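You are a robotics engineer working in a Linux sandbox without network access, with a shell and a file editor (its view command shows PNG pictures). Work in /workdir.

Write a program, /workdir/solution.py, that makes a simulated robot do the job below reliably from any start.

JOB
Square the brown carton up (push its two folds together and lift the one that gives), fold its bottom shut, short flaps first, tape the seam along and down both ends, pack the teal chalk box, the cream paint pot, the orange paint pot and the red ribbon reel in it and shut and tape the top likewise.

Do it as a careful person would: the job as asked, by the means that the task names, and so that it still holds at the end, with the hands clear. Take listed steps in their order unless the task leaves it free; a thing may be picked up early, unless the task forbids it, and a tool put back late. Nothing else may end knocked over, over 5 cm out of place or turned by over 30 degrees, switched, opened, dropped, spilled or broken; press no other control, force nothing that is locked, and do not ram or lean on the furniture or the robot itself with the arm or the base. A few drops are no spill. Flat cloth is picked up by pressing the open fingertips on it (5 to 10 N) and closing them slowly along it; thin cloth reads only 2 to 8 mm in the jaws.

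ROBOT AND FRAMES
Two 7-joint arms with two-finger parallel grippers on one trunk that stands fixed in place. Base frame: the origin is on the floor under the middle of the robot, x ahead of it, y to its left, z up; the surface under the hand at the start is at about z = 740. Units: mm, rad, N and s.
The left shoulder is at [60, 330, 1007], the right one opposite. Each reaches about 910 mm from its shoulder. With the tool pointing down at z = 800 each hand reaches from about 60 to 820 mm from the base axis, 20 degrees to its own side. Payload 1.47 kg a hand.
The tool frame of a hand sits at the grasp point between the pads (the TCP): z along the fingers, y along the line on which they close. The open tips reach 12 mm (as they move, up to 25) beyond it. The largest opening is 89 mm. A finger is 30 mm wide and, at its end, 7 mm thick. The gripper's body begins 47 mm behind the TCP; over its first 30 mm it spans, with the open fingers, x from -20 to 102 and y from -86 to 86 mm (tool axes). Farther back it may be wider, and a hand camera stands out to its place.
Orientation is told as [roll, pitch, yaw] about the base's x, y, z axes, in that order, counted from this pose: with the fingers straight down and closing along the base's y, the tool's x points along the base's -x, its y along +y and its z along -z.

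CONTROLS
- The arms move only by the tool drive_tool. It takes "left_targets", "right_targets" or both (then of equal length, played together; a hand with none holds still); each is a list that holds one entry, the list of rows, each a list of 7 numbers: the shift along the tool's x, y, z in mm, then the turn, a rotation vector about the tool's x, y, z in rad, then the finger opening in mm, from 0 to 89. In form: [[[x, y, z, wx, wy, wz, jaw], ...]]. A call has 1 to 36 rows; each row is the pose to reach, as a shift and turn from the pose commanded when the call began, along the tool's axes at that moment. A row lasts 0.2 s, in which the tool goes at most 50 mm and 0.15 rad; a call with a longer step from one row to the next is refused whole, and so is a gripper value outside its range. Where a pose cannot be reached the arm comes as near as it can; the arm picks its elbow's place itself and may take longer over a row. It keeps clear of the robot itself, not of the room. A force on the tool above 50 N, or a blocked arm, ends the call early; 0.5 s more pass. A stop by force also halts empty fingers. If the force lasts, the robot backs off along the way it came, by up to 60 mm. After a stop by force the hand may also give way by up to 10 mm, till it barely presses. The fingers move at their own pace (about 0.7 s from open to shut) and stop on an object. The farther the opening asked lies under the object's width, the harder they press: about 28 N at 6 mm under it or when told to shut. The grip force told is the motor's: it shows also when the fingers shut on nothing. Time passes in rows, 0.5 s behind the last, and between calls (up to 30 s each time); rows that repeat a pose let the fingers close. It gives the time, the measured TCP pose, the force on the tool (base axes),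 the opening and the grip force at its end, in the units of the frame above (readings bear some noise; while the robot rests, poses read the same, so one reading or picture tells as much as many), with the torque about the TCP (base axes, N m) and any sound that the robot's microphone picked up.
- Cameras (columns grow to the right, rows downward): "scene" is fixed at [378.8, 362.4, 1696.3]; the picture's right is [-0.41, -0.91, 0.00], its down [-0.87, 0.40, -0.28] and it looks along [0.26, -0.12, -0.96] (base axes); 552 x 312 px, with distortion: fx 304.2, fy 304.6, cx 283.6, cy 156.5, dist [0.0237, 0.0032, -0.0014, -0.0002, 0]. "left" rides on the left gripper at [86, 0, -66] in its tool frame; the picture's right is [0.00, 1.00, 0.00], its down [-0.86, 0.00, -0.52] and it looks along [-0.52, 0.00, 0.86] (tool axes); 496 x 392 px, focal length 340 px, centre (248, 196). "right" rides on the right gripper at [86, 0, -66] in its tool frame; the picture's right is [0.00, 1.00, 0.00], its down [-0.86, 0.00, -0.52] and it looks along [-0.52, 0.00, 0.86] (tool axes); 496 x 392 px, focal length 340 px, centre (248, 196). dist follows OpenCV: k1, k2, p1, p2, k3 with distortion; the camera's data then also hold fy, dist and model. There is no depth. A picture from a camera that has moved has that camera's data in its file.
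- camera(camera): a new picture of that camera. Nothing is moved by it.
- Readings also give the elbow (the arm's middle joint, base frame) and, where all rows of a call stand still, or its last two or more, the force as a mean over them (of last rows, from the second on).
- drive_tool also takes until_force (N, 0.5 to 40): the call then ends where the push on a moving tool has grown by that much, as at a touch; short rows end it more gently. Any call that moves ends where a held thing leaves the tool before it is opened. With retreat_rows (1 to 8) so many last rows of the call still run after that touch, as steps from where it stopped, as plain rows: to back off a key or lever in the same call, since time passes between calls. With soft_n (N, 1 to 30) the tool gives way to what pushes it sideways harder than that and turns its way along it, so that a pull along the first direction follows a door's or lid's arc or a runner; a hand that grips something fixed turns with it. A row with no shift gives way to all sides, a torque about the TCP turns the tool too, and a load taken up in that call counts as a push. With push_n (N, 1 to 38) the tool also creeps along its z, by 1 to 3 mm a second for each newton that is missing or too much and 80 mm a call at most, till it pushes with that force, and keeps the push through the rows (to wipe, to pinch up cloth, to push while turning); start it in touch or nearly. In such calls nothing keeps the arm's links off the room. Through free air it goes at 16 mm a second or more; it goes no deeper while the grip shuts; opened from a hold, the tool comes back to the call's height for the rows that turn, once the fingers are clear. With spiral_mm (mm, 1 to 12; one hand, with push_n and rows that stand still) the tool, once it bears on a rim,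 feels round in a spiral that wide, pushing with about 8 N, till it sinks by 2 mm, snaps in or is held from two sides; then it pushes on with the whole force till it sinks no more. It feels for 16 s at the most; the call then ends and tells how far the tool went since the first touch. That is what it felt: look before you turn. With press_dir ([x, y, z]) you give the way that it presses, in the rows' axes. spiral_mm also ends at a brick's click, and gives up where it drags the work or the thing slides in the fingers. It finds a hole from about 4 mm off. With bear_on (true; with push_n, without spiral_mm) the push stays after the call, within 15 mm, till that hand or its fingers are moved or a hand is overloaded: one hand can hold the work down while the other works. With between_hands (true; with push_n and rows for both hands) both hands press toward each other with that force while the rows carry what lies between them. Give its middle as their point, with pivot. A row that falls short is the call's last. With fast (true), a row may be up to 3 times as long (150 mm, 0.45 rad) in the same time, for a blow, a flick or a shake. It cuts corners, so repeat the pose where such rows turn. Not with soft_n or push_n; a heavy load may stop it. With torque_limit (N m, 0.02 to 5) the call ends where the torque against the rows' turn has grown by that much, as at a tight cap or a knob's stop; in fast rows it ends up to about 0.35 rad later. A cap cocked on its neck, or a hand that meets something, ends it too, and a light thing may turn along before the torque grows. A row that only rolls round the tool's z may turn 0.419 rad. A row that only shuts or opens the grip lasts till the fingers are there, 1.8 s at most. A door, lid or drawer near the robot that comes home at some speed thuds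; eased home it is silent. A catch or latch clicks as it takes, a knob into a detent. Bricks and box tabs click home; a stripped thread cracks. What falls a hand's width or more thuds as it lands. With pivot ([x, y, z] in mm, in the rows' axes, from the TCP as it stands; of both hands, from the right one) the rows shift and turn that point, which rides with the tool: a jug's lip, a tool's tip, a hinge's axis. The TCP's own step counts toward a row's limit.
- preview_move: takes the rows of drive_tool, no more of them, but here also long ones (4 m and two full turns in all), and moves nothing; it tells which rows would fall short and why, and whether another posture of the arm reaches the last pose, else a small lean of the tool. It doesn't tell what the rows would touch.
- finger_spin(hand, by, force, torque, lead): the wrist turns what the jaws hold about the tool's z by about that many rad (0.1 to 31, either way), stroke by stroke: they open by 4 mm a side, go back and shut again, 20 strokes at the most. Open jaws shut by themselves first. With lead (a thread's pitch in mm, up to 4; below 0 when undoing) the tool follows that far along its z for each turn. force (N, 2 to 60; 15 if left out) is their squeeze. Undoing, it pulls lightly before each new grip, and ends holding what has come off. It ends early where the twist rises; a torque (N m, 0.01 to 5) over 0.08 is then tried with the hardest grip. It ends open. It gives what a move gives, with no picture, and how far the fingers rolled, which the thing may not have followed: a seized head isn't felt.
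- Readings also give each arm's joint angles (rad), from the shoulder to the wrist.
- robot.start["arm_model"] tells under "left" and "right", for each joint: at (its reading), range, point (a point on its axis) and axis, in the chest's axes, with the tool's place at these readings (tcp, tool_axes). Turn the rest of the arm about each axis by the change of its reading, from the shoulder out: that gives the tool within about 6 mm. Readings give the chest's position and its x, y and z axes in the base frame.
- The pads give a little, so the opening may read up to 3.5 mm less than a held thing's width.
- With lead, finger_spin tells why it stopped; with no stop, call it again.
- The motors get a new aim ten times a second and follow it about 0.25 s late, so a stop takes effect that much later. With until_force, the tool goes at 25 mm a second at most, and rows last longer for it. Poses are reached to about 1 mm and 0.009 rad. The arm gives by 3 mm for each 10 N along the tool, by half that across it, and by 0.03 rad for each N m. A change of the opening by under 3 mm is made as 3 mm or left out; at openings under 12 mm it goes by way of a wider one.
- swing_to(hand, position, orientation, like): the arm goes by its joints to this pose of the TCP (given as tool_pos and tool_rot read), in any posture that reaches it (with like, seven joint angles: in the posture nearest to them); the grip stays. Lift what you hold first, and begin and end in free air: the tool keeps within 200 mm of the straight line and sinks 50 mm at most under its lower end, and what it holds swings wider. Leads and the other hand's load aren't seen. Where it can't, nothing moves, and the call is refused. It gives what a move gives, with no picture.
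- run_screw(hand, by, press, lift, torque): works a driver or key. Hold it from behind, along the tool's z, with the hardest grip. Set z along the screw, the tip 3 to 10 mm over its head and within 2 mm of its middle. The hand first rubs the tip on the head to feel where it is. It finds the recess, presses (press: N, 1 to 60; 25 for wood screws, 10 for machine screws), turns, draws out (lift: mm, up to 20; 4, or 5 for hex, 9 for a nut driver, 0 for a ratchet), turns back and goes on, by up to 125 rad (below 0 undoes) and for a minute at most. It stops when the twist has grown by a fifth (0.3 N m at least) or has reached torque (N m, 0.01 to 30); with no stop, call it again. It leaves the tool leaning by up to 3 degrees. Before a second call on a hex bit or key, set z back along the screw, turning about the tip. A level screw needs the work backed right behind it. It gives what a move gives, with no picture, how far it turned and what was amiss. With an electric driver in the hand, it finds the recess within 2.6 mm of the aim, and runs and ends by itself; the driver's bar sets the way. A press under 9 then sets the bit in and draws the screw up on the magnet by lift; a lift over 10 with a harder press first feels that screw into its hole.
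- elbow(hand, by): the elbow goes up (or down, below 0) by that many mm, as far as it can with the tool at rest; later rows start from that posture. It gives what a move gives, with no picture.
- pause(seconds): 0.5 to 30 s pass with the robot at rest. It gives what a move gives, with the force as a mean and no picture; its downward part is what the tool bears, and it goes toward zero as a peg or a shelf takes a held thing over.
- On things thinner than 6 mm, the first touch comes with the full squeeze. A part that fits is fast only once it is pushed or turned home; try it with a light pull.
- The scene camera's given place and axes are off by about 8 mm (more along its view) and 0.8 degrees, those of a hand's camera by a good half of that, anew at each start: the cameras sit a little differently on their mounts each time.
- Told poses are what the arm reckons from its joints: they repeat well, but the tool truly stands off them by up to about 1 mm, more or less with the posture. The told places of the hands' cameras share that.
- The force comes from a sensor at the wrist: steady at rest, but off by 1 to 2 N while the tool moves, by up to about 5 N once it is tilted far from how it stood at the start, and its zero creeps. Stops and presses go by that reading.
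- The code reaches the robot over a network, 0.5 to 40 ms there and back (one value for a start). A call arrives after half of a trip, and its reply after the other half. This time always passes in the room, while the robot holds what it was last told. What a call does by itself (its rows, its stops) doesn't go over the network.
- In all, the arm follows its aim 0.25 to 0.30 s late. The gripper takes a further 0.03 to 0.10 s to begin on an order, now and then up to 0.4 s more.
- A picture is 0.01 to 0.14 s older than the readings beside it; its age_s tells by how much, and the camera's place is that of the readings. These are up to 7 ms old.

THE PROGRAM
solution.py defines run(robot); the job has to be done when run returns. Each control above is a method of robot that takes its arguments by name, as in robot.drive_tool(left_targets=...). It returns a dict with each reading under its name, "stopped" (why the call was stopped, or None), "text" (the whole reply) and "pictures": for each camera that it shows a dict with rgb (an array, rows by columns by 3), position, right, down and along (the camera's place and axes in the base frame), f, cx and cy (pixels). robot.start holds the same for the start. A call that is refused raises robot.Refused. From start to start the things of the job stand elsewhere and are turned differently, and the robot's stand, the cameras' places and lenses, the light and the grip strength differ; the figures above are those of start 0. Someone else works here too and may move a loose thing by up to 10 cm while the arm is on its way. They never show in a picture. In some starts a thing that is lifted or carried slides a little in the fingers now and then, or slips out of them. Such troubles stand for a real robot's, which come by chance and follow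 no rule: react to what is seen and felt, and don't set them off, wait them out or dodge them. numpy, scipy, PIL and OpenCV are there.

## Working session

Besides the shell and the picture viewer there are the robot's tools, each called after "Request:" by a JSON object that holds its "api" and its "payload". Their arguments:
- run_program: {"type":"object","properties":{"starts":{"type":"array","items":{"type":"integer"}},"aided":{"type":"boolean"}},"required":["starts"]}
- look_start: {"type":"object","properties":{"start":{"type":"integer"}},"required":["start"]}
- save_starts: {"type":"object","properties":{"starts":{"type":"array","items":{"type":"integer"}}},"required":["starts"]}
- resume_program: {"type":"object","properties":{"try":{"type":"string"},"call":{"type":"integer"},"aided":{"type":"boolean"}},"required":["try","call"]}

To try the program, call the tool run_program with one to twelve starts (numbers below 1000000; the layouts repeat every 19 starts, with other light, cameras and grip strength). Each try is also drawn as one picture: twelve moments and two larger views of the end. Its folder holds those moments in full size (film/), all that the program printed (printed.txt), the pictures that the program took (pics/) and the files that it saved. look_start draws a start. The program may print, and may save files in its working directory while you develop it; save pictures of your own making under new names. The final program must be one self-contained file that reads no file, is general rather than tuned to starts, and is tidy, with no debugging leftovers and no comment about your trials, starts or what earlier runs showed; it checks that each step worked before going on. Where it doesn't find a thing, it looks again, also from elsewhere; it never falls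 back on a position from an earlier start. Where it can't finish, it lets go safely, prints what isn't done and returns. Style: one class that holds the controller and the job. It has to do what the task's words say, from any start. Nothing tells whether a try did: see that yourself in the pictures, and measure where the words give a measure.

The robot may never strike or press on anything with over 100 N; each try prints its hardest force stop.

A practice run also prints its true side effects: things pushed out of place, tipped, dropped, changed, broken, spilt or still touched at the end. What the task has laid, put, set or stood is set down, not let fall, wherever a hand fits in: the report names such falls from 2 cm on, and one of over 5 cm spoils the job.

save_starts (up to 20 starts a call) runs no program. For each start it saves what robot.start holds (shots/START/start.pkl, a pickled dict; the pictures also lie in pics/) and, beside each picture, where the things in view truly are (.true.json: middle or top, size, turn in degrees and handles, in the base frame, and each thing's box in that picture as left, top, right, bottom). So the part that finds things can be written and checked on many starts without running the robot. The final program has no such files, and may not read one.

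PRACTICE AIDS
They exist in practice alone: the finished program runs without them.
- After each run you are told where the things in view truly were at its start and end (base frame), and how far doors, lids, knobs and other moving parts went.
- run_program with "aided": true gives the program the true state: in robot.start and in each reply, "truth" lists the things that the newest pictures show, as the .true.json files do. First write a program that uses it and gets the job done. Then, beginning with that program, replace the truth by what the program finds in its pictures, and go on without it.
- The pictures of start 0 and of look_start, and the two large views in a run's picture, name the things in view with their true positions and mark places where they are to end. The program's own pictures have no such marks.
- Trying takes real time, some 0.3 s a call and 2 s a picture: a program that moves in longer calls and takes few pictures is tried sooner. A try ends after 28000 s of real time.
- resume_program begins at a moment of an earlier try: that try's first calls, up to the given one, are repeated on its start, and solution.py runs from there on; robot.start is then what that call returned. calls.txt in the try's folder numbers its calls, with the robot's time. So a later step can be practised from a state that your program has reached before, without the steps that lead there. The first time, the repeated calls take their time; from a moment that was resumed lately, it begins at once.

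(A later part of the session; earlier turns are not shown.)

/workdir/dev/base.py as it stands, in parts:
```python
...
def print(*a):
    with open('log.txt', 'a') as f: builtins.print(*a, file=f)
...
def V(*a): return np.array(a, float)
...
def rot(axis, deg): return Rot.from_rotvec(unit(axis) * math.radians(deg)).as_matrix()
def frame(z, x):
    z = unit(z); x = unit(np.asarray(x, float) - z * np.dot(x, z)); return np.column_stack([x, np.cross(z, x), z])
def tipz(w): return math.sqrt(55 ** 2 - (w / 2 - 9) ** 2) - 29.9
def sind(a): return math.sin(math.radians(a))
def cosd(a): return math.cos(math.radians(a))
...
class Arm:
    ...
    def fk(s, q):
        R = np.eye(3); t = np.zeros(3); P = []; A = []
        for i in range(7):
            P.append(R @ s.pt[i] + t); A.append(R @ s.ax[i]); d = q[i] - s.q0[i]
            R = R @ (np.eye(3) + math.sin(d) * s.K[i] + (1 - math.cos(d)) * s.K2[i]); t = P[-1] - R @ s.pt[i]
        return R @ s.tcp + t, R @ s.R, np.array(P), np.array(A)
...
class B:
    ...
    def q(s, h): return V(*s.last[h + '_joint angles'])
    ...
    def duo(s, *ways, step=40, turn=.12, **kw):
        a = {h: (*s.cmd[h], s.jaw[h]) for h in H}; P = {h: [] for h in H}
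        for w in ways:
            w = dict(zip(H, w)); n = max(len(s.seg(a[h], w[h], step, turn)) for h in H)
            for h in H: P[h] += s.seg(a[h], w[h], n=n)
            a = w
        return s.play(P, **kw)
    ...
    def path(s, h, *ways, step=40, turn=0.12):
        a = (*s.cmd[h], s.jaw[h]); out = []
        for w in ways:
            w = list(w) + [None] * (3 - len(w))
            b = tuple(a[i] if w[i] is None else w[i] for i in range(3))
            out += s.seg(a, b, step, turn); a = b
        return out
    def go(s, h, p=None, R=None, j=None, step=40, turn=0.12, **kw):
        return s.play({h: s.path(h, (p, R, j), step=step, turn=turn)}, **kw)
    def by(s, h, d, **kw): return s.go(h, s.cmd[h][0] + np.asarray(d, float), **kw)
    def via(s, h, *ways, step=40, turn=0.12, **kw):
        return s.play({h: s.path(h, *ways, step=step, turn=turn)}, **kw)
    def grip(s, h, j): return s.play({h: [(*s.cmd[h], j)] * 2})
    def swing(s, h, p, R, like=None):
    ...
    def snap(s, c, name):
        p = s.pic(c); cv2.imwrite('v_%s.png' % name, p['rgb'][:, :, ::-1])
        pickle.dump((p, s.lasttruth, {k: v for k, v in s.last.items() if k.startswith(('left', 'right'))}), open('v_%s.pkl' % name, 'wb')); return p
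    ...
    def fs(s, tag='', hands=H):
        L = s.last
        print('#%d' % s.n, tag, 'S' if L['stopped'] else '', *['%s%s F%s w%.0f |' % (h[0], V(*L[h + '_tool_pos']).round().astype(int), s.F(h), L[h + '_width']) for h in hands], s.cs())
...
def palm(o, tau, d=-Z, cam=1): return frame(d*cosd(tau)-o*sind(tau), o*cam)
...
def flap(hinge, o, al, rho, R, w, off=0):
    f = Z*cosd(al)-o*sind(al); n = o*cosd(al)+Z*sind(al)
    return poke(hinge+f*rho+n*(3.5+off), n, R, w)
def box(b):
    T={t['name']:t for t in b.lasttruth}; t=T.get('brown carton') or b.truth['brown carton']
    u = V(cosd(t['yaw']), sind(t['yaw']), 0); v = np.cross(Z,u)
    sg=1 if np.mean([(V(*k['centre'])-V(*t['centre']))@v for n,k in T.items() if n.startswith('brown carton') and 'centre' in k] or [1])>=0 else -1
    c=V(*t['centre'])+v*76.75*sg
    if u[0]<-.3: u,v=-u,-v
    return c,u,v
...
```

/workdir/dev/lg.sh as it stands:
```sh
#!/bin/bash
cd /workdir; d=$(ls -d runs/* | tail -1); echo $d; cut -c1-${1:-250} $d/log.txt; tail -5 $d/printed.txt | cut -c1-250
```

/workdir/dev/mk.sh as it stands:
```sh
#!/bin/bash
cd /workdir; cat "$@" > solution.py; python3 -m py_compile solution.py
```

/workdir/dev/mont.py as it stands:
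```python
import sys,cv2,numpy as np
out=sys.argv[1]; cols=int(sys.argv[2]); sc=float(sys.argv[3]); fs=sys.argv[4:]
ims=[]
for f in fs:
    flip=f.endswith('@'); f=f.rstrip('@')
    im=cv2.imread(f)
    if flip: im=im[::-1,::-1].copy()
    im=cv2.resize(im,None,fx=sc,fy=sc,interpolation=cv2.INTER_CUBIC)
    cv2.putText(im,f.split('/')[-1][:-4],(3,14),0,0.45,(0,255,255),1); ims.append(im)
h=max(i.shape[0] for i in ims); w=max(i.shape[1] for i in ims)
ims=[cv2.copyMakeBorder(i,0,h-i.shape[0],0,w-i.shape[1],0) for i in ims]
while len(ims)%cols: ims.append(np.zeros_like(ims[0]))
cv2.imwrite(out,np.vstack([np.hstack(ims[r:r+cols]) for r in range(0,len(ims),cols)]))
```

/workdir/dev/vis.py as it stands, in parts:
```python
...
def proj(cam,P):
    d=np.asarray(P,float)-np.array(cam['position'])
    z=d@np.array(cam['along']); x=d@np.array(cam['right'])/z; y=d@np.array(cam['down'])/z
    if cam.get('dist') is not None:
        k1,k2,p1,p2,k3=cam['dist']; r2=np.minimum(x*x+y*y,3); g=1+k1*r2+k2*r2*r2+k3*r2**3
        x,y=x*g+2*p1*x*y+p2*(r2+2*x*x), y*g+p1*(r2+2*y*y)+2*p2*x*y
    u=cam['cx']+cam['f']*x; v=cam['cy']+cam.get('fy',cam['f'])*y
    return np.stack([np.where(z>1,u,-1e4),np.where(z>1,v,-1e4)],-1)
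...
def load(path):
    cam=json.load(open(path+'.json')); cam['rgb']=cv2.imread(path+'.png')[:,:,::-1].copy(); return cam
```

View /workdir/pics/m.png

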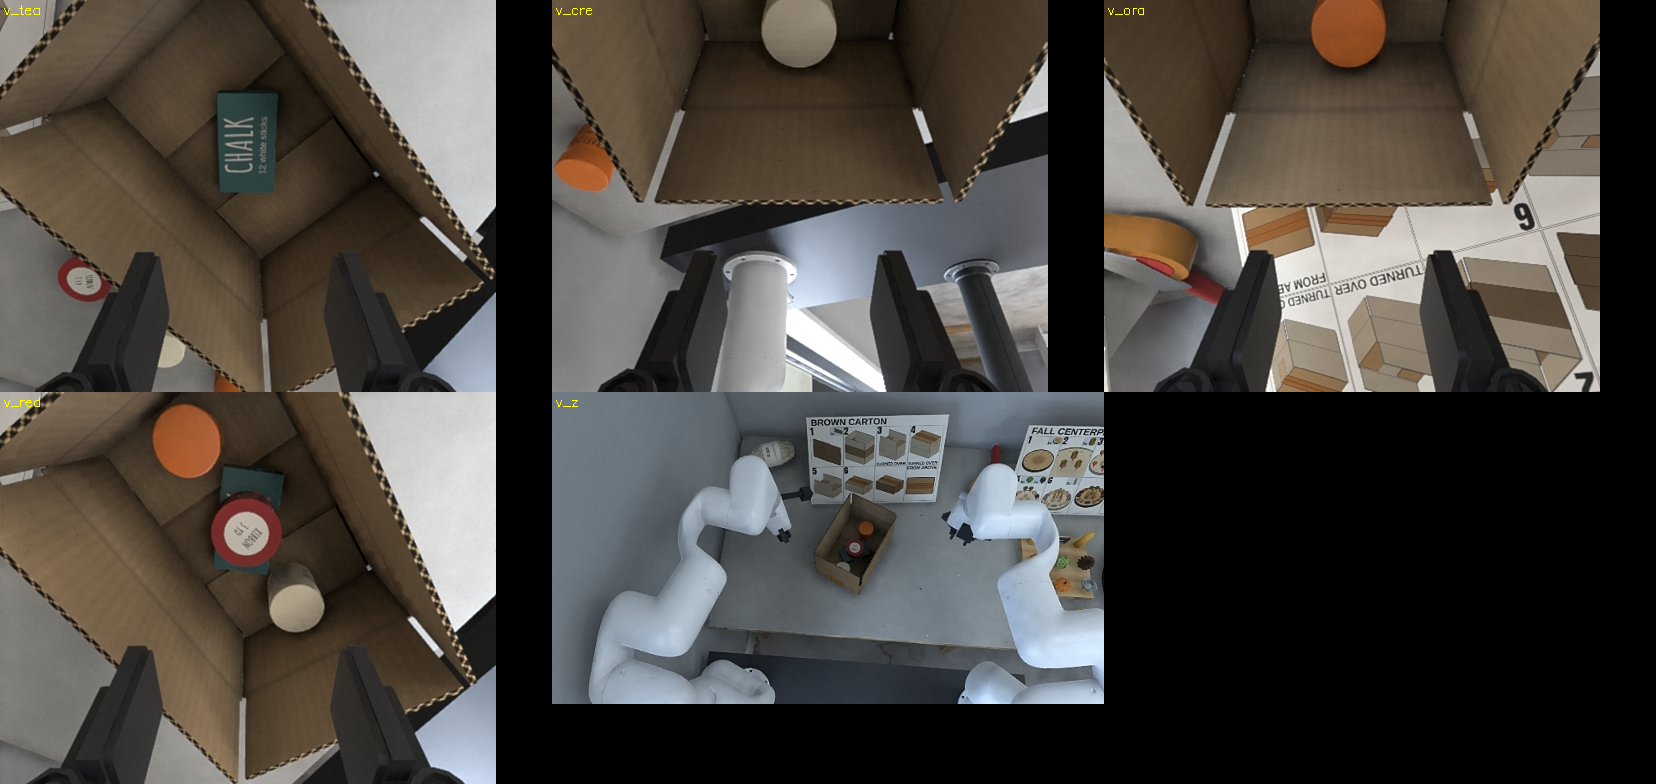

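```bash
cd /workdir
cat > dev/shut.py <<'E'
def shut(b):
    b.snap('scene','s0'); c,u,v=box(b); top=c+Z*48
    RA=frame(-Z*cosd(10)-v*sind(10),-v)
    def A(al,rho,off=0,dz=0):
        P=top-Z*3.5+u*110+(Z*cosd(al)-u*sind(al))*rho+(u*cosd(al)+Z*sind(al))*(3.5+off)+v*30+Z*dz
        return P-u*44.5-RA@V(-15,0,tipz(89)),RA,89
    RB=rot(u,10)@palm(-u,30)
    def Bs(al,rho,off=0,dz=0): return flap(top-Z*3.5-u*110-v*15+Z*dz,-u,al,rho,RB,0,off)
    b.swing('right',*Bs(0,60,15,70)[:2]); b.swing('left',*A(0,68,10,70)[:2])
    b.duo((A(0,68,10),Bs(0,60,12)),step=20); b.fs('ready'); print(b.q('left').round(1).tolist(),b.q('right').round(1).tolist())
    for W in ([(0,68,0,60),(8,66,10,56),(16,64,22,52)],[(26,63,36,48),(38,62,52,44)],[(50,62,68,42),(62,63,84,40)],[(78,64,94,40),(93,65,96,40)]):
        b.duo(*[(A(a,r),Bs(a2,r2)) for a,r,a2,r2 in W],step=5); b.fs(W[-1])
    b.snap('scene','s1')
    RF=palm(-v,30)
    F=lambda al,rho=60,off=0,dz=0: flap(top-v*75-u*80+Z*dz,-v,al,rho,RF,0,off)
    b.via('right',Bs(96,40,30),Bs(96,20,100),F(0,68,25,60),F(0,68,12),step=25); b.fs('ready')
    for W in ([(0,68),(8,65),(16,62)],[(24,59),(32,56)],[(42,53),(52,51),(62,50)]):
        b.via('right',*[F(*w) for w in W],step=5); b.fs(W[-1])
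    b.snap('scene','s2')
    RL=frame(-Z*cosd(30)-v*sind(30),u)
    G=lambda al,rho=62,off=0,dz=0: flap(top+v*75-u*80+Z*dz,v,al,rho,RL,0,off)
    b.via('left',A(93,65,0,40),(A(93,65,0,110)[0]+v*30,),step=20); b.fs('A off')
    b.via('right',F(75,50),F(91,50),step=5); b.fs(90)
    b.via('left',G(0,68,25,60),G(0,68,12)); b.fs('ready')
    for W in ([(0,68),(8,65),(16,62)],[(30,57),(45,53)],[(60,50),(75,50),(91,50)]):
        b.via('left',*[G(*w) for w in W],step=5); b.fs(W[-1])
    b.snap('scene','s3')
    b.duo((G(70,50),F(70,50)),(G(45,50),F(45,50)),(G(30,50,10),F(30,50,10)),(G(30,50,30,60),F(30,50,30,60)),step=10); b.fs('free')
E
cat > dev/e27.py <<'E'
def run(robot):
    b = B(robot); b.snap('scene','0')
    c,u,v=box(b); yaw=math.degrees(math.atan2(u[1],u[0]))
    if yaw<-40 or yaw>40:
        yaw=b.truth['brown carton']['yaw']
        b.go('left',V(450,300,1100))
        def G(c,yaw,dz=0,j=30):
            u=V(cosd(yaw),sind(yaw),0); v=np.cross(Z,u)
            return c-v*76.75+Z*(124+dz), frame(-Z,u), j
        b.via('right',G(c,yaw,60),G(c,yaw,0),step=25); b.grip('right',0)
        c2=V(500,50,c[2])
        b.via('right',*[G(c+(c2-c)*k/8,yaw+(-25-yaw)*k/8,0,0) for k in range(1,9)],step=15,turn=.08)
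        b.grip('right',30); b.by('right',Z*80); b.by('right',V(0,-120,0))
    shut(b)
E
dev/mk.sh dev/base.py dev/shut.py dev/e27.py
```

```text
(no output)
```

Request:
{"api": "resume_program", "payload": {"try": "018_start1", "call": 45, "aided": true}}

```text
start 1: the program ran to its end; ended at 143 s after 30 calls; force stops 0; side effects: none; picture: runs/045_start1/film.png
truly, at the start (base frame, mm): brown carton middle [499.0, 70.0, 742.0], turned -95.0 degrees; teal chalk box middle [579.0, 355.0, 752.0], turned 55.0 degrees; brown carton inside top [457.0, 73.0, 819.0], turned -95.0 degrees; cream paint pot middle [490.0, 285.0, 767.0], turned 79.0 degrees; orange paint pot middle [388.0, 333.0, 767.0], turned 154.0 degrees; red ribbon reel middle [592.0, 251.0, 755.0], turned 109.0 degrees; brown carton back wall middle [487.0, -80.0, 751.0], turned to 178.0 degrees (shut 90.0, open 0.0); brown carton back bottom flap middle [401.0, -73.0, 751.0], turned to 0.0 degrees (shut 90.0, open 0.0); brown carton back top flap middle [573.0, -87.0, 751.0], turned to 0.0 degrees (shut 90.0, open 0.0); brown carton front bottom flap middle [413.0, 76.0, 742.0], turned to -0.0 degrees (shut 90.0, open 0.0); brown carton left wall middle [502.0, 105.0, 748.0], turned to 2.0 degrees (shut 90.0, open 0.0); brown carton left bottom flap middle [420.0, 111.0, 748.0], turned to 0.0 degrees (shut 90.0, open 0.0); brown carton front top flap middle [585.0, 63.0, 742.0], turned to -0.0 degrees (shut 90.0, open 0.0); red tape gun middle [459.0, -300.0, 769.0], turned 14.0 degrees; brown carton left top flap middle [584.0, 98.0, 748.0], turned to 0.0 degrees (shut 90.0, open 0.0); carton leaflet middle [784.0, 4.0, 873.0], turned -85.0 degrees
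truly, at the end (base frame, mm): brown carton middle [542.0, -64.0, 864.0], turned -5.0 degrees; teal chalk box middle [579.0, 355.0, 752.0], turned 55.0 degrees; brown carton inside top [548.0, 12.0, 906.0], turned -5.0 degrees; cream paint pot middle [490.0, 285.0, 767.0], turned 79.0 degrees; orange paint pot middle [388.0, 333.0, 767.0], turned 154.0 degrees; red ribbon reel middle [592.0, 251.0, 755.0], turned 109.0 degrees; brown carton left bottom flap middle [430.0, 21.0, 946.0], turned to 1.3 degrees (shut 90.0, open 0.0); brown carton back bottom flap middle [539.0, 89.0, 950.0], turned to 0.1 degrees (shut 90.0, open 0.0); brown carton front bottom flap middle [542.0, -64.0, 950.0], turned to -0.0 degrees (shut 90.0, open 0.0); brown carton left wall middle [429.0, 21.0, 864.0], turned to 95.8 degrees (shut 90.0, open 0.0); brown carton back wall middle [539.0, 89.0, 864.0], turned to 84.2 degrees (shut 90.0, open 0.0); brown carton right bottom flap middle [652.0, 4.0, 946.0], turned to 0.6 degrees (shut 90.0, open 0.0); brown carton left top flap middle [429.0, 21.0, 782.0], turned to -0.0 degrees (shut 90.0, open 0.0); brown carton back top flap middle [539.0, 90.0, 778.0], turned to -0.6 degrees (shut 90.0, open 0.0); brown carton right wall middle [652.0, 4.0, 864.0], turned to 95.8 degrees (shut 90.0, open 0.0); brown carton front top flap middle [542.0, -64.0, 778.0], turned to 0.6 degrees (shut 90.0, open 0.0)
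truly, parts that move: brown carton back wall turns from 90 (shut) to 0 (open) degrees: 178 at the start, 45 to 178 on the way, 84.2 at the end; brown carton back bottom flap turns from 90 (shut) to 0 (open) degrees: 0 at the start, -1.3 to 2.5 on the way, 0.1 at the end; brown carton back top flap turns from 90 (shut) to 0 (open) degrees: 0 at the start, -2.9 to 5.6 on the way, -0.6 at the end; brown carton front bottom flap turns from 90 (shut) to 0 (open) degrees: -0 at the start, -0 to 0.2 on the way, -0 at the end; brown carton left wall turns from 90 (shut) to 0 (open) degrees: 2 at the start, 2 to 135 on the way, 95.8 at the end; brown carton left bottom flap turns from 90 (shut) to 0 (open) degrees: 0 at the start, -5 to 4.7 on the way, 1.3 at the end; brown carton front top flap turns from 90 (shut) to 0 (open) degrees: -0 at the start, -4.8 to 0.6 on the way, 0.6 at the end; brown carton left top flap turns from 90 (shut) to 0 (open) degrees: 0 at the start, 0 to 0 on the way, -0 at the end
```

```bash
cd /workdir; dev/lg.sh 230 | sed 's/ lW=[0-9.]*//; s/ rW=[0-9.]*//'
```

```text
runs/045_start1
#12 ready  l[578  33 992] F[-0.2 -0.2  0.2] w89 | r[354  98 989] F[0.2 0.1 0.3] w0 | C[466 -19 864] y-25 t90 lB=1.4
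[0.4, 0.4, 0.0, 1.4, 0.2, 1.3, -1.6] [0.7, 0.1, 0.5, 2.0, -0.7, 1.0, -1.2]
#13 (16, 64, 22, 52)  l[552  45 985] F[ 0.4 -0.4  0. ] w89 | r[387  82 983] F[-0.3 -0.3  0.2] w0 | C[472 -24 864] y-25 t90 lB=1.5
#14 (38, 62, 52, 44)  l[533  53 974] F[ 0.2 -0.3 -0.1] w89 | r[408  72 961] F[-0.4  0.1  0.2] w0 | C[493 -40 864] y-22 t90 lB=1.6
#15 (62, 63, 84, 40)  l[516  62 957] F[ 0.6 -0.5  2.3] w89 | r[414  70 944] F[-1.   0.5  1.2] w0 | C[502 -50 864] y-20 t90
#16 (93, 65, 96, 40)  l[508  66 927] F[ 2.  -0.6  5.6] w89 | r[417  68 938] F[-0.7 -0.8 -0.1] w0 | C[559 -37 879] y-3 t91 lB=-5
#18 ready  l[506  66 923] F[ 0.  -0.1 -0.1] w89 | r[ 376  -21 1001] F[ 0.  -0.5 -0.2] w0 | C[558 -15 864] y8 t90 rT=1.5
#19 (16, 62)  l[506  66 923] F[ 0.1  0.2 -0.1] w89 | r[390   9 996] F[ 0.2 -0.8 -0.3] w0 | C[558 -15 864] y8 t90 rT=1.5
#20 (32, 56)  l[506  66 923] F[0. 0. 0.] w89 | r[398  24 986] F[ 0.3 -0.6  0. ] w0 | C[558 -15 864] y8 t90 rT=1.5
#21 (62, 50)  l[506  66 923] F[ 0.1 -0.1 -0.2] w89 | r[407  43 960] F[ 0.6 -0.7 -0.5] w0 | C[558 -15 864] y8 t90 rT=1.5
#23 A off  l[ 519   94 1033] F[-0.4 -0.1 -0.1] w89 | r[407  43 960] F[ 0.5 -0.7 -0.1] w0 | C[558 -15 864] y8 t90 rT=1.5
#24 90  l[ 518   94 1033] F[-0.1 -0.1 -0.1] w89 | r[413  53 955] F[ 0.5 -3.2 19.1] w0 | C[557  -8 864] y8 t90 bT=5.5 fT=-4.7 lB=3.2 rT=1.5
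#25 ready  l[ 471  182 1002] F[ 0.1 -0.5  0. ] w0 | r[413  53 955] F[ 1.2 -3.  18.9] w0 | C[557  -8 864] y8 t90 bT=5.6 fT=-4.8 lB=3.5 rT=1.5
#26 (16, 62)  l[458 154 995] F[0.8 1.2 0. ] w0 | r[413  53 955] F[ 0.4 -3.3 18.6] w0 | C[556  -8 864] y8 t90 bB=2.5 bT=5.6 fT=-4.7 lB=4.4 rT=1.5
#27 (45, 53)  l[452 138 979] F[ 3.7 10.2  6.5] w0 | r[413  50 955] F[ -2.8 -11.5  21.6] w0 | C[551 -65 865] y-20 t90 bT=1.6 lB=3.7 rT=1.5
#28 (91, 50)  l[450 127 946] F[ 8.6 15.3 10.2] w0 | r[412  48 955] F[ -6.4 -15.7  24. ] w0 | C[540 -92 866] y-34 t89 bB=-1.3 bT=-2.9 lB=4.2 rT=1.5
#30 free  l[ 465  169 1055] F[ 0.  -0.5  0.1] w0 | r[ 384   -4 1057] F[-0.1 -0.3 -0.2] w0 | C[542 -64 864] y-5 t90 lB=1.3
```

```bash
cd /workdir; ls runs/045_start1/pics | tr '\n' ' ' | cut -c1-600; ls runs/045_start1/film; python3 dev/mont.py pics/m.png 3 1 $(ls runs/045_start1/film/* | sed -n '5p;6p;7p')
```

```text
059_left.json 059_left.png 060_scene.json 060_scene.png 070_scene.json 070_scene.png 080_scene.json 080_scene.png 086_scene.json 086_scene.png 094_scene.json 094_scene.png 
00_0s.png
01_11s.png
02_31s.png
03_44s.png
04_60s.png
05_72s.png
06_83s.png
07_93s.png
08_105s.png
09_115s.png
10_133s.png
11_143s.png
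```

View /workdir/pics/m.png

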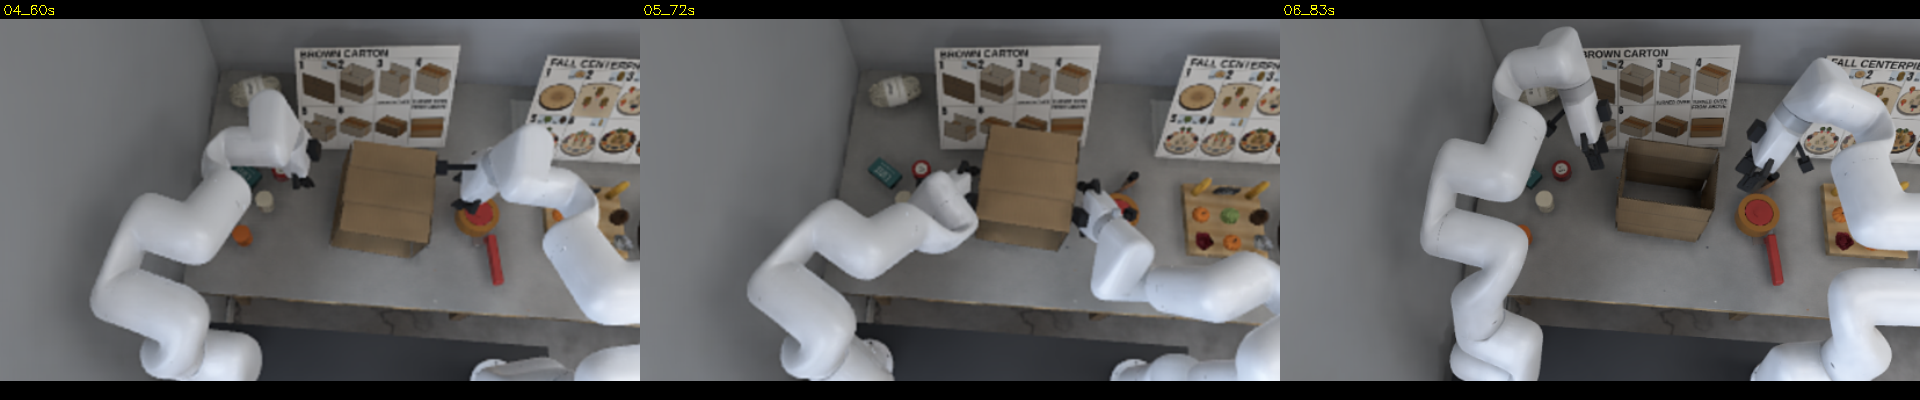

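```bash
cd /workdir; grep -o '^#[0-9]* \|C\[.*' runs/045_start1/log.txt | paste - - | head -4; python3 - <<'E'
import pickle
for n in ('0','s0'):
  p,T,L=pickle.load(open('/workdir/runs/045_start1/v_%s.pkl'%n,'rb'))
  for t in T:
    if 'carton' in t['name'] and ('wall' in t['name'] or 'left bottom' in t['name'] or 'right bottom' in t['name'] or t['name']=='brown carton'): print(t['name'],t.get('centre'),t.get('now'))
E
```

```text
#12 	C[466 -19 864] y-25 t90 lB=1.4 lW=74.4 rW=74.4
#13 	C[472 -24 864] y-25 t90 lB=1.5 lW=74.5 rW=74.5
#14 	C[493 -40 864] y-22 t90 lB=1.6 lW=76.2 rW=76.2
#15 	C[502 -50 864] y-20 t90 lW=78.7 rW=78.7
brown carton [422.0, -26.0, 864.0] None
brown carton right bottom flap [489.0, -143.0, 946.0] 1.5
brown carton left bottom flap [507.0, 78.0, 946.0] 1.5
brown carton right wall [489.0, -144.0, 864.0] 89.5
brown carton left wall [508.0, 79.0, 864.0] 89.5
brown carton back wall [575.0, -40.0, 864.0] 90.5
brown carton [466.0, -19.0, 864.0] None
brown carton right bottom flap [616.0, -8.0, 946.0] 1.5
brown carton left bottom flap [415.0, 87.0, 946.0] 1.5
brown carton right wall [616.0, -9.0, 864.0] 74.4
brown carton left wall [414.0, 87.0, 864.0] 74.4
brown carton back wall [565.0, 98.0, 864.0] 105.6
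```

Request:
{"api": "resume_program", "payload": {"try": "044_start1", "call": 243, "aided": true}}

```text
start 1: the program ran to its end; ended at 525 s after 31 calls; force stops 0; side effects: kit stain was dropped, not set down; picture: runs/046_start1/film.png
truly, at the start (base frame, mm): brown carton middle [499.0, 70.0, 742.0], turned -95.0 degrees; teal chalk box middle [579.0, 355.0, 752.0], turned 55.0 degrees; brown carton inside top [457.0, 73.0, 819.0], turned -95.0 degrees; cream paint pot middle [490.0, 285.0, 767.0], turned 79.0 degrees; orange paint pot middle [388.0, 333.0, 767.0], turned 154.0 degrees; red ribbon reel middle [592.0, 251.0, 755.0], turned 109.0 degrees; brown carton back wall middle [487.0, -80.0, 751.0], turned to 178.0 degrees (shut 90.0, open 0.0); brown carton back bottom flap middle [401.0, -73.0, 751.0], turned to 0.0 degrees (shut 90.0, open 0.0); brown carton back top flap middle [573.0, -87.0, 751.0], turned to 0.0 degrees (shut 90.0, open 0.0); brown carton front bottom flap middle [413.0, 76.0, 742.0], turned to -0.0 degrees (shut 90.0, open 0.0); brown carton left wall middle [502.0, 105.0, 748.0], turned to 2.0 degrees (shut 90.0, open 0.0); brown carton left bottom flap middle [420.0, 111.0, 748.0], turned to 0.0 degrees (shut 90.0, open 0.0); brown carton front top flap middle [585.0, 63.0, 742.0], turned to -0.0 degrees (shut 90.0, open 0.0); red tape gun middle [459.0, -300.0, 769.0], turned 14.0 degrees; brown carton left top flap middle [584.0, 98.0, 748.0], turned to 0.0 degrees (shut 90.0, open 0.0); carton leaflet middle [784.0, 4.0, 873.0], turned -85.0 degrees
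truly, at the end (base frame, mm): brown carton middle [523.0, 131.0, 790.0], turned 25.0 degrees; teal chalk box middle [572.0, 363.0, 752.0], turned 49.0 degrees; brown carton inside top [555.0, 62.0, 748.0], turned 25.0 degrees; cream paint pot middle [490.0, 285.0, 767.0], turned 79.0 degrees; orange paint pot middle [329.0, 316.0, 767.0], turned 178.0 degrees; red ribbon reel middle [592.0, 251.0, 755.0], turned 109.0 degrees; brown carton front top flap middle [523.0, 131.0, 876.0], turned to 1.5 degrees (shut 90.0, open 0.0); brown carton left top flap middle [456.0, 14.0, 872.0], turned to 1.4 degrees (shut 90.0, open 0.0); brown carton left wall middle [455.0, 14.0, 790.0], turned to 89.8 degrees (shut 90.0, open 0.0); brown carton right top flap middle [641.0, 103.0, 868.0], turned to 27.5 degrees (shut 90.0, open 0.0); brown carton back top flap middle [589.0, -8.0, 876.0], turned to -1.2 degrees (shut 90.0, open 0.0); brown carton front bottom flap middle [539.0, 97.0, 742.0], turned to 90.1 degrees (shut 90.0, open 0.0); brown carton left bottom flap middle [489.0, 31.0, 746.0], turned to 89.8 degrees (shut 90.0, open 0.0); brown carton right wall middle [657.0, 110.0, 790.0], turned to 89.8 degrees (shut 90.0, open 0.0); brown carton back wall middle [589.0, -7.0, 790.0], turned to 90.2 degrees (shut 90.0, open 0.0); brown carton right bottom flap middle [622.0, 94.0, 746.0], turned to 89.8 degrees (shut 90.0, open 0.0)
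truly, parts that move: brown carton back wall turns from 90 (shut) to 0 (open) degrees: 178 at the start, 90.2 to 178 on the way, 90.2 at the end; brown carton back bottom flap turns from 90 (shut) to 0 (open) degrees: 0 at the start, 0 to 90.2 on the way, 90.1 at the end; brown carton back top flap turns from 90 (shut) to 0 (open) degrees: 0 at the start, -1.2 to 1.4 on the way, -1.2 at the end; brown carton front bottom flap turns from 90 (shut) to 0 (open) degrees: -0 at the start, -0 to 90.2 on the way, 90.1 at the end; brown carton left wall turns from 90 (shut) to 0 (open) degrees: 2 at the start, 2 to 89.8 on the way, 89.8 at the end; brown carton left bottom flap turns from 90 (shut) to 0 (open) degrees: 0 at the start, 0 to 89.9 on the way, 89.8 at the end; brown carton front top flap turns from 90 (shut) to 0 (open) degrees: -0 at the start, -0.2 to 2.9 on the way, 1.5 at the end; brown carton left top flap turns from 90 (shut) to 0 (open) degrees: 0 at the start, -1.5 to 3.6 on the way, 1.4 at the end
```

```bash
cd /workdir; dev/lg.sh 330 | sed 's/ .[WB]=[0-9.]*//g; s/t90//'
```

```text
runs/046_start1
#13 ready  l[577  34 917] F[ 0.5 -0.2  0. ] w89 | r[354  98 915] F[ 0.1 -0.6  0.1] w0 | C[531 121 790] y-25  lT=-1.4 rT=21
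[0.4, 0.5, 0.0, 1.6, 0.2, 1.1, -1.6] [1.0, 0.1, 0.1, 2.1, -0.7, 0.9, -1.0]
#14 (16, 64, 22, 52)  l[552  46 911] F[ 0.8 -0.2 -0.1] w89 | r[386  83 908] F[-0.5 -0.2  0.3] w0 | C[548 114 790] y-24  lT=3.6 rT=30.5
#15 (38, 62, 52, 44)  l[533  54 900] F[ 0.4  0.1 -0.1] w89 | r[408  73 888] F[-0.2 -0.5  0. ] w0 | C[571 105 790] y-23  lT=1.3 rT=27.5
#16 (62, 63, 84, 40)  l[516  63 882] F[ 0.4 -0.1 -0.1] w89 | r[415  70 870] F[-0.1 -0.3 -0.3] w0 | C[578 102 790] y-23  lT=1.4 rT=27.5
#17 (93, 65, 96, 40)  l[506  67 849] F[0.7 0.2 0.2] w89 | r[417  69 864] F[-0.3 -0.7 -0.1] w0 | C[528 178 790] y17  bT=-1 lT=-1.3 rT=27.5
#19 ready  l[506  67 849] F[ 0.5  0.  -0.1] w89 | r[377 -20 927] F[ 0.4 -1.1  0.1] w0 | C[527 178 790] y18  bT=-1.2 lT=-1.5 rT=27.5
#20 (16, 62)  l[506  67 849] F[ 0.3  0.  -0.1] w89 | r[391  10 923] F[-0.3 -0.6 -0.5] w0 | C[527 178 790] y18  bT=-1.2 lT=-1.5 rT=27.5
#21 (32, 56)  l[506  67 849] F[ 0.3 -0.1 -0.4] w89 | r[398  26 912] F[-0.1 -1.  -0.1] w0 | C[527 178 790] y18  bT=-1.2 lT=-1.5 rT=27.5
#22 (62, 50)  l[506  67 849] F[ 0.2  0.  -0.2] w89 | r[407  44 887] F[ 0.  -0.5 -0.1] w0 | C[527 178 790] y18  bT=-1.2 lT=-1.5 rT=27.5
#24 A off  l[519  95 959] F[ 0.1 -0.2  0.1] w89 | r[407  44 885] F[ 0.2 -0.8 -0.4] w0 | C[527 178 790] y18  bT=-1.2 lT=-1.5 rT=27.5
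#25 90  l[518  94 959] F[ 0.2 -0.1  0.1] w89 | r[411  52 869] F[ 0.  -0.6  0.2] w0 | C[527 178 790] y18  bT=-1.2 lT=-1.5 rT=27.5
#26 ready  l[472 182 933] F[-0.6 -0.2  9.9] w0 | r[410  52 870] F[-0.1 -0.9 -0.4] w0 | C[528 178 790] y18  bT=-1.2 fT=1.5 lT=-1.5 rT=27.5
#27 (16, 62)  l[465 160 931] F[ 2.8  7.3 17.3] w0 | r[410  52 870] F[-0.8 -1.8 -0.4] w0 | C[520 158 790] y18  bT=-1.2 fT=2.9 lT=2.2 rT=27.5
#28 (45, 53)  l[449 134 900] F[ 0.2  0.2 -0.1] w0 | r[410  52 869] F[-0.3 -0.8 -0.6] w0 | C[520 140 790] y24  bT=-1.2 fT=1.4 lT=1.5 rT=27.5
#29 (91, 50)  l[441 119 864] F[0.6 0.9 0. ] w0 | r[410  52 869] F[-0.6 -1.3 -0.6] w0 | C[523 132 790] y25  bT=-1.2 fT=1.5 lT=1.8 rT=27.5
#31 free  l[465 171 980] F[ 0.2 -0.2 -0.2] w0 | r[384  -4 983] F[-0.1 -0.3 -0.2] w0 | C[523 131 790] y25  bT=-1.2 fT=1.5 lT=1.4 rT=27.5
```

```bash
cd /workdir
python3 - <<'E'
import pickle,json,glob,sys,numpy as np,cv2
sys.path.insert(0,'dev'); from vis import *
from base import Arm
import builtins
out=[]
for n in range(19):
    s=pickle.load(open(f'shots/{n}/start.pkl','rb')); T={}
    for f in glob.glob(f'shots/{n}/pics/*.true.json'):
        for t in json.load(open(f))['things']: T[t['name']]=t
    g=lambda k:(' '.join('%4d'%v for v in T[k]['centre'][:2])) if k in T else '   -    -'
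    c=T.get('brown carton',{})
    builtins.print(n,'L',np.round(s['left_tool_pos']).astype(int),'q7 %.1f %.1f'%(s['left_joint angles'][6],s['right_joint angles'][6]),'R',np.round(s['right_tool_pos']).astype(int),'C',c.get('centre'),c.get('yaw'),'cam',np.round(s['pictures']['scene']['position']).astype(int),'leaf',g('carton leaflet'),T.get('carton leaflet',{}).get('yaw'))
    if n in (1,5,6,9):
        cam=s['pictures']['scene']; im=cv2.resize(cam['rgb'][:,:,::-1],None,fx=1.6,fy=1.6,interpolation=cv2.INTER_CUBIC)
        for h in ('left','right'):
            a=Arm(s['arm_model'][h]); p,R,P,A=a.fk(np.array(s[h+'_joint angles']))
            sg=1
            S=[(P[1],55),(P[2],45),(P[3],50),(P[3]+A[3]*45,48),(P[3]-A[3]*45,48),(P[5],42),(P[5]+A[5]*70,40),(P[5]-A[5]*70,40),(P[6],42),(p-R[:,2]*247,40)]
            for i,(q,r) in enumerate(S):
                uv=proj(cam,q)*1.6; z=(q-cam['position'])@np.array(cam['along'])
                cv2.circle(im,tuple(uv.astype(int)),int(r*cam['f']/z*1.6),(0,0,255) if i in (3,6) else (255,0,0) if i in (4,7) else (0,200,0),1)
        out.append(im)
cv2.imwrite('pics/m.png',np.vstack([np.hstack(out[:2]),np.hstack(out[2:])]))
E
```

```text
0 L [461 410 992] q7 2.9 -2.4 R [462  36 992] C [608.0, 136.0, 742.0] -73.0 cam [ 379  362 1696] leaf    -    - None
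1 L [ 378  324 1093] q7 2.8 -2.6 R [ 457  -71 1006] C [499.0, 70.0, 742.0] -95.0 cam [  10   68 2038] leaf  784    4 -85.0
2 L [ 256  386 1012] q7 2.4 -2.4 R [459  60 993] C [534.0, 191.0, 742.0] -115.0 cam [ 250  214 1769] leaf    -    - None
3 L [ 381  375 1092] q7 2.7 -2.4 R [463  12 991] C None None cam [ 246  188 1798] leaf  824   25 -90.0
4 L [ 357  397 1093] q7 2.5 -2.5 R [460 -54 984] C None None cam [  32  129 2086] leaf  845   18 -97.0
5 L [ 394  506 1080] q7 2.4 -2.4 R [ 460   55 1017] C [512.0, 180.0, 742.0] -85.0 cam [  72  211 2080] leaf    -    - None
6 L [ 400  506 1088] q7 2.5 -2.4 R [ 463   -2 1082] C [580.0, 205.0, 742.0] -93.0 cam [ 203  300 1691] leaf    -    - None
7 L [ 408  369 1087] q7 2.8 -2.4 R [ 462   15 1048] C [597.0, 123.0, 742.0] -65.0 cam [ 402  319 1713] leaf    -    - None
8 L [ 446  402 1088] q7 2.8 -2.5 R [ 460  -51 1004] C [588.0, 56.0, 742.0] -110.0 cam [ 332  113 1740] leaf    -    - None
9 L [ 419  450 1087] q7 2.7 -2.4 R [ 391  -26 1061] C [517.0, 126.0, 742.0] -73.0 cam [ 256  226 1732] leaf    -    - None
10 L [ 360  394 1093] q7 2.5 -2.4 R [ 523   -5 1004] C [479.0, 128.0, 742.0] -97.0 cam [ 300  202 1751] leaf  808   72 -89.0
11 L [ 399  445 1078] q7 2.5 -2.4 R [ 463    7 1024] C [635.0, 150.0, 742.0] -90.0 cam [ 390   90 1731] leaf    -    - None
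12 L [ 305  348 1068] q7 2.4 -2.4 R [ 463   19 1046] C [499.0, 85.0, 742.0] -103.0 cam [ 225  197 1757] leaf  815  -18 -87.0
13 L [ 291  398 1074] q7 2.5 -2.4 R [462  38 999] C [403.0, 96.0, 742.0] -93.0 cam [ 168  245 1775] leaf  766  -31 -90.0
14 L [ 299  353 1026] q7 2.6 -2.3 R [ 390   31 1068] C [396.0, 70.0, 742.0] -58.0 cam [ 206  167 1784] leaf    -    - None
15 L [ 353  418 1012] q7 2.5 -2.3 R [ 390   38 1080] C [557.0, 173.0, 742.0] -110.0 cam [ 104 -468 1853] leaf    -    - None
16 L [ 267  378 1045] q7 2.4 -2.3 R [456  80 996] C [485.0, 150.0, 742.0] -90.0 cam [ 280  406 1760] leaf  824   75 -90.0
17 L [ 389  365 1092] q7 2.6 -2.6 R [ 457  -72 1013] C [622.0, 97.0, 742.0] -91.0 cam [ 324  147 1774] leaf    -    - None
18 L [259 383 978] q7 2.4 -2.2 R [ 384   76 1055] C [508.0, 186.0, 742.0] -85.0 cam [ 272  402 1740] leaf    -    - None
```

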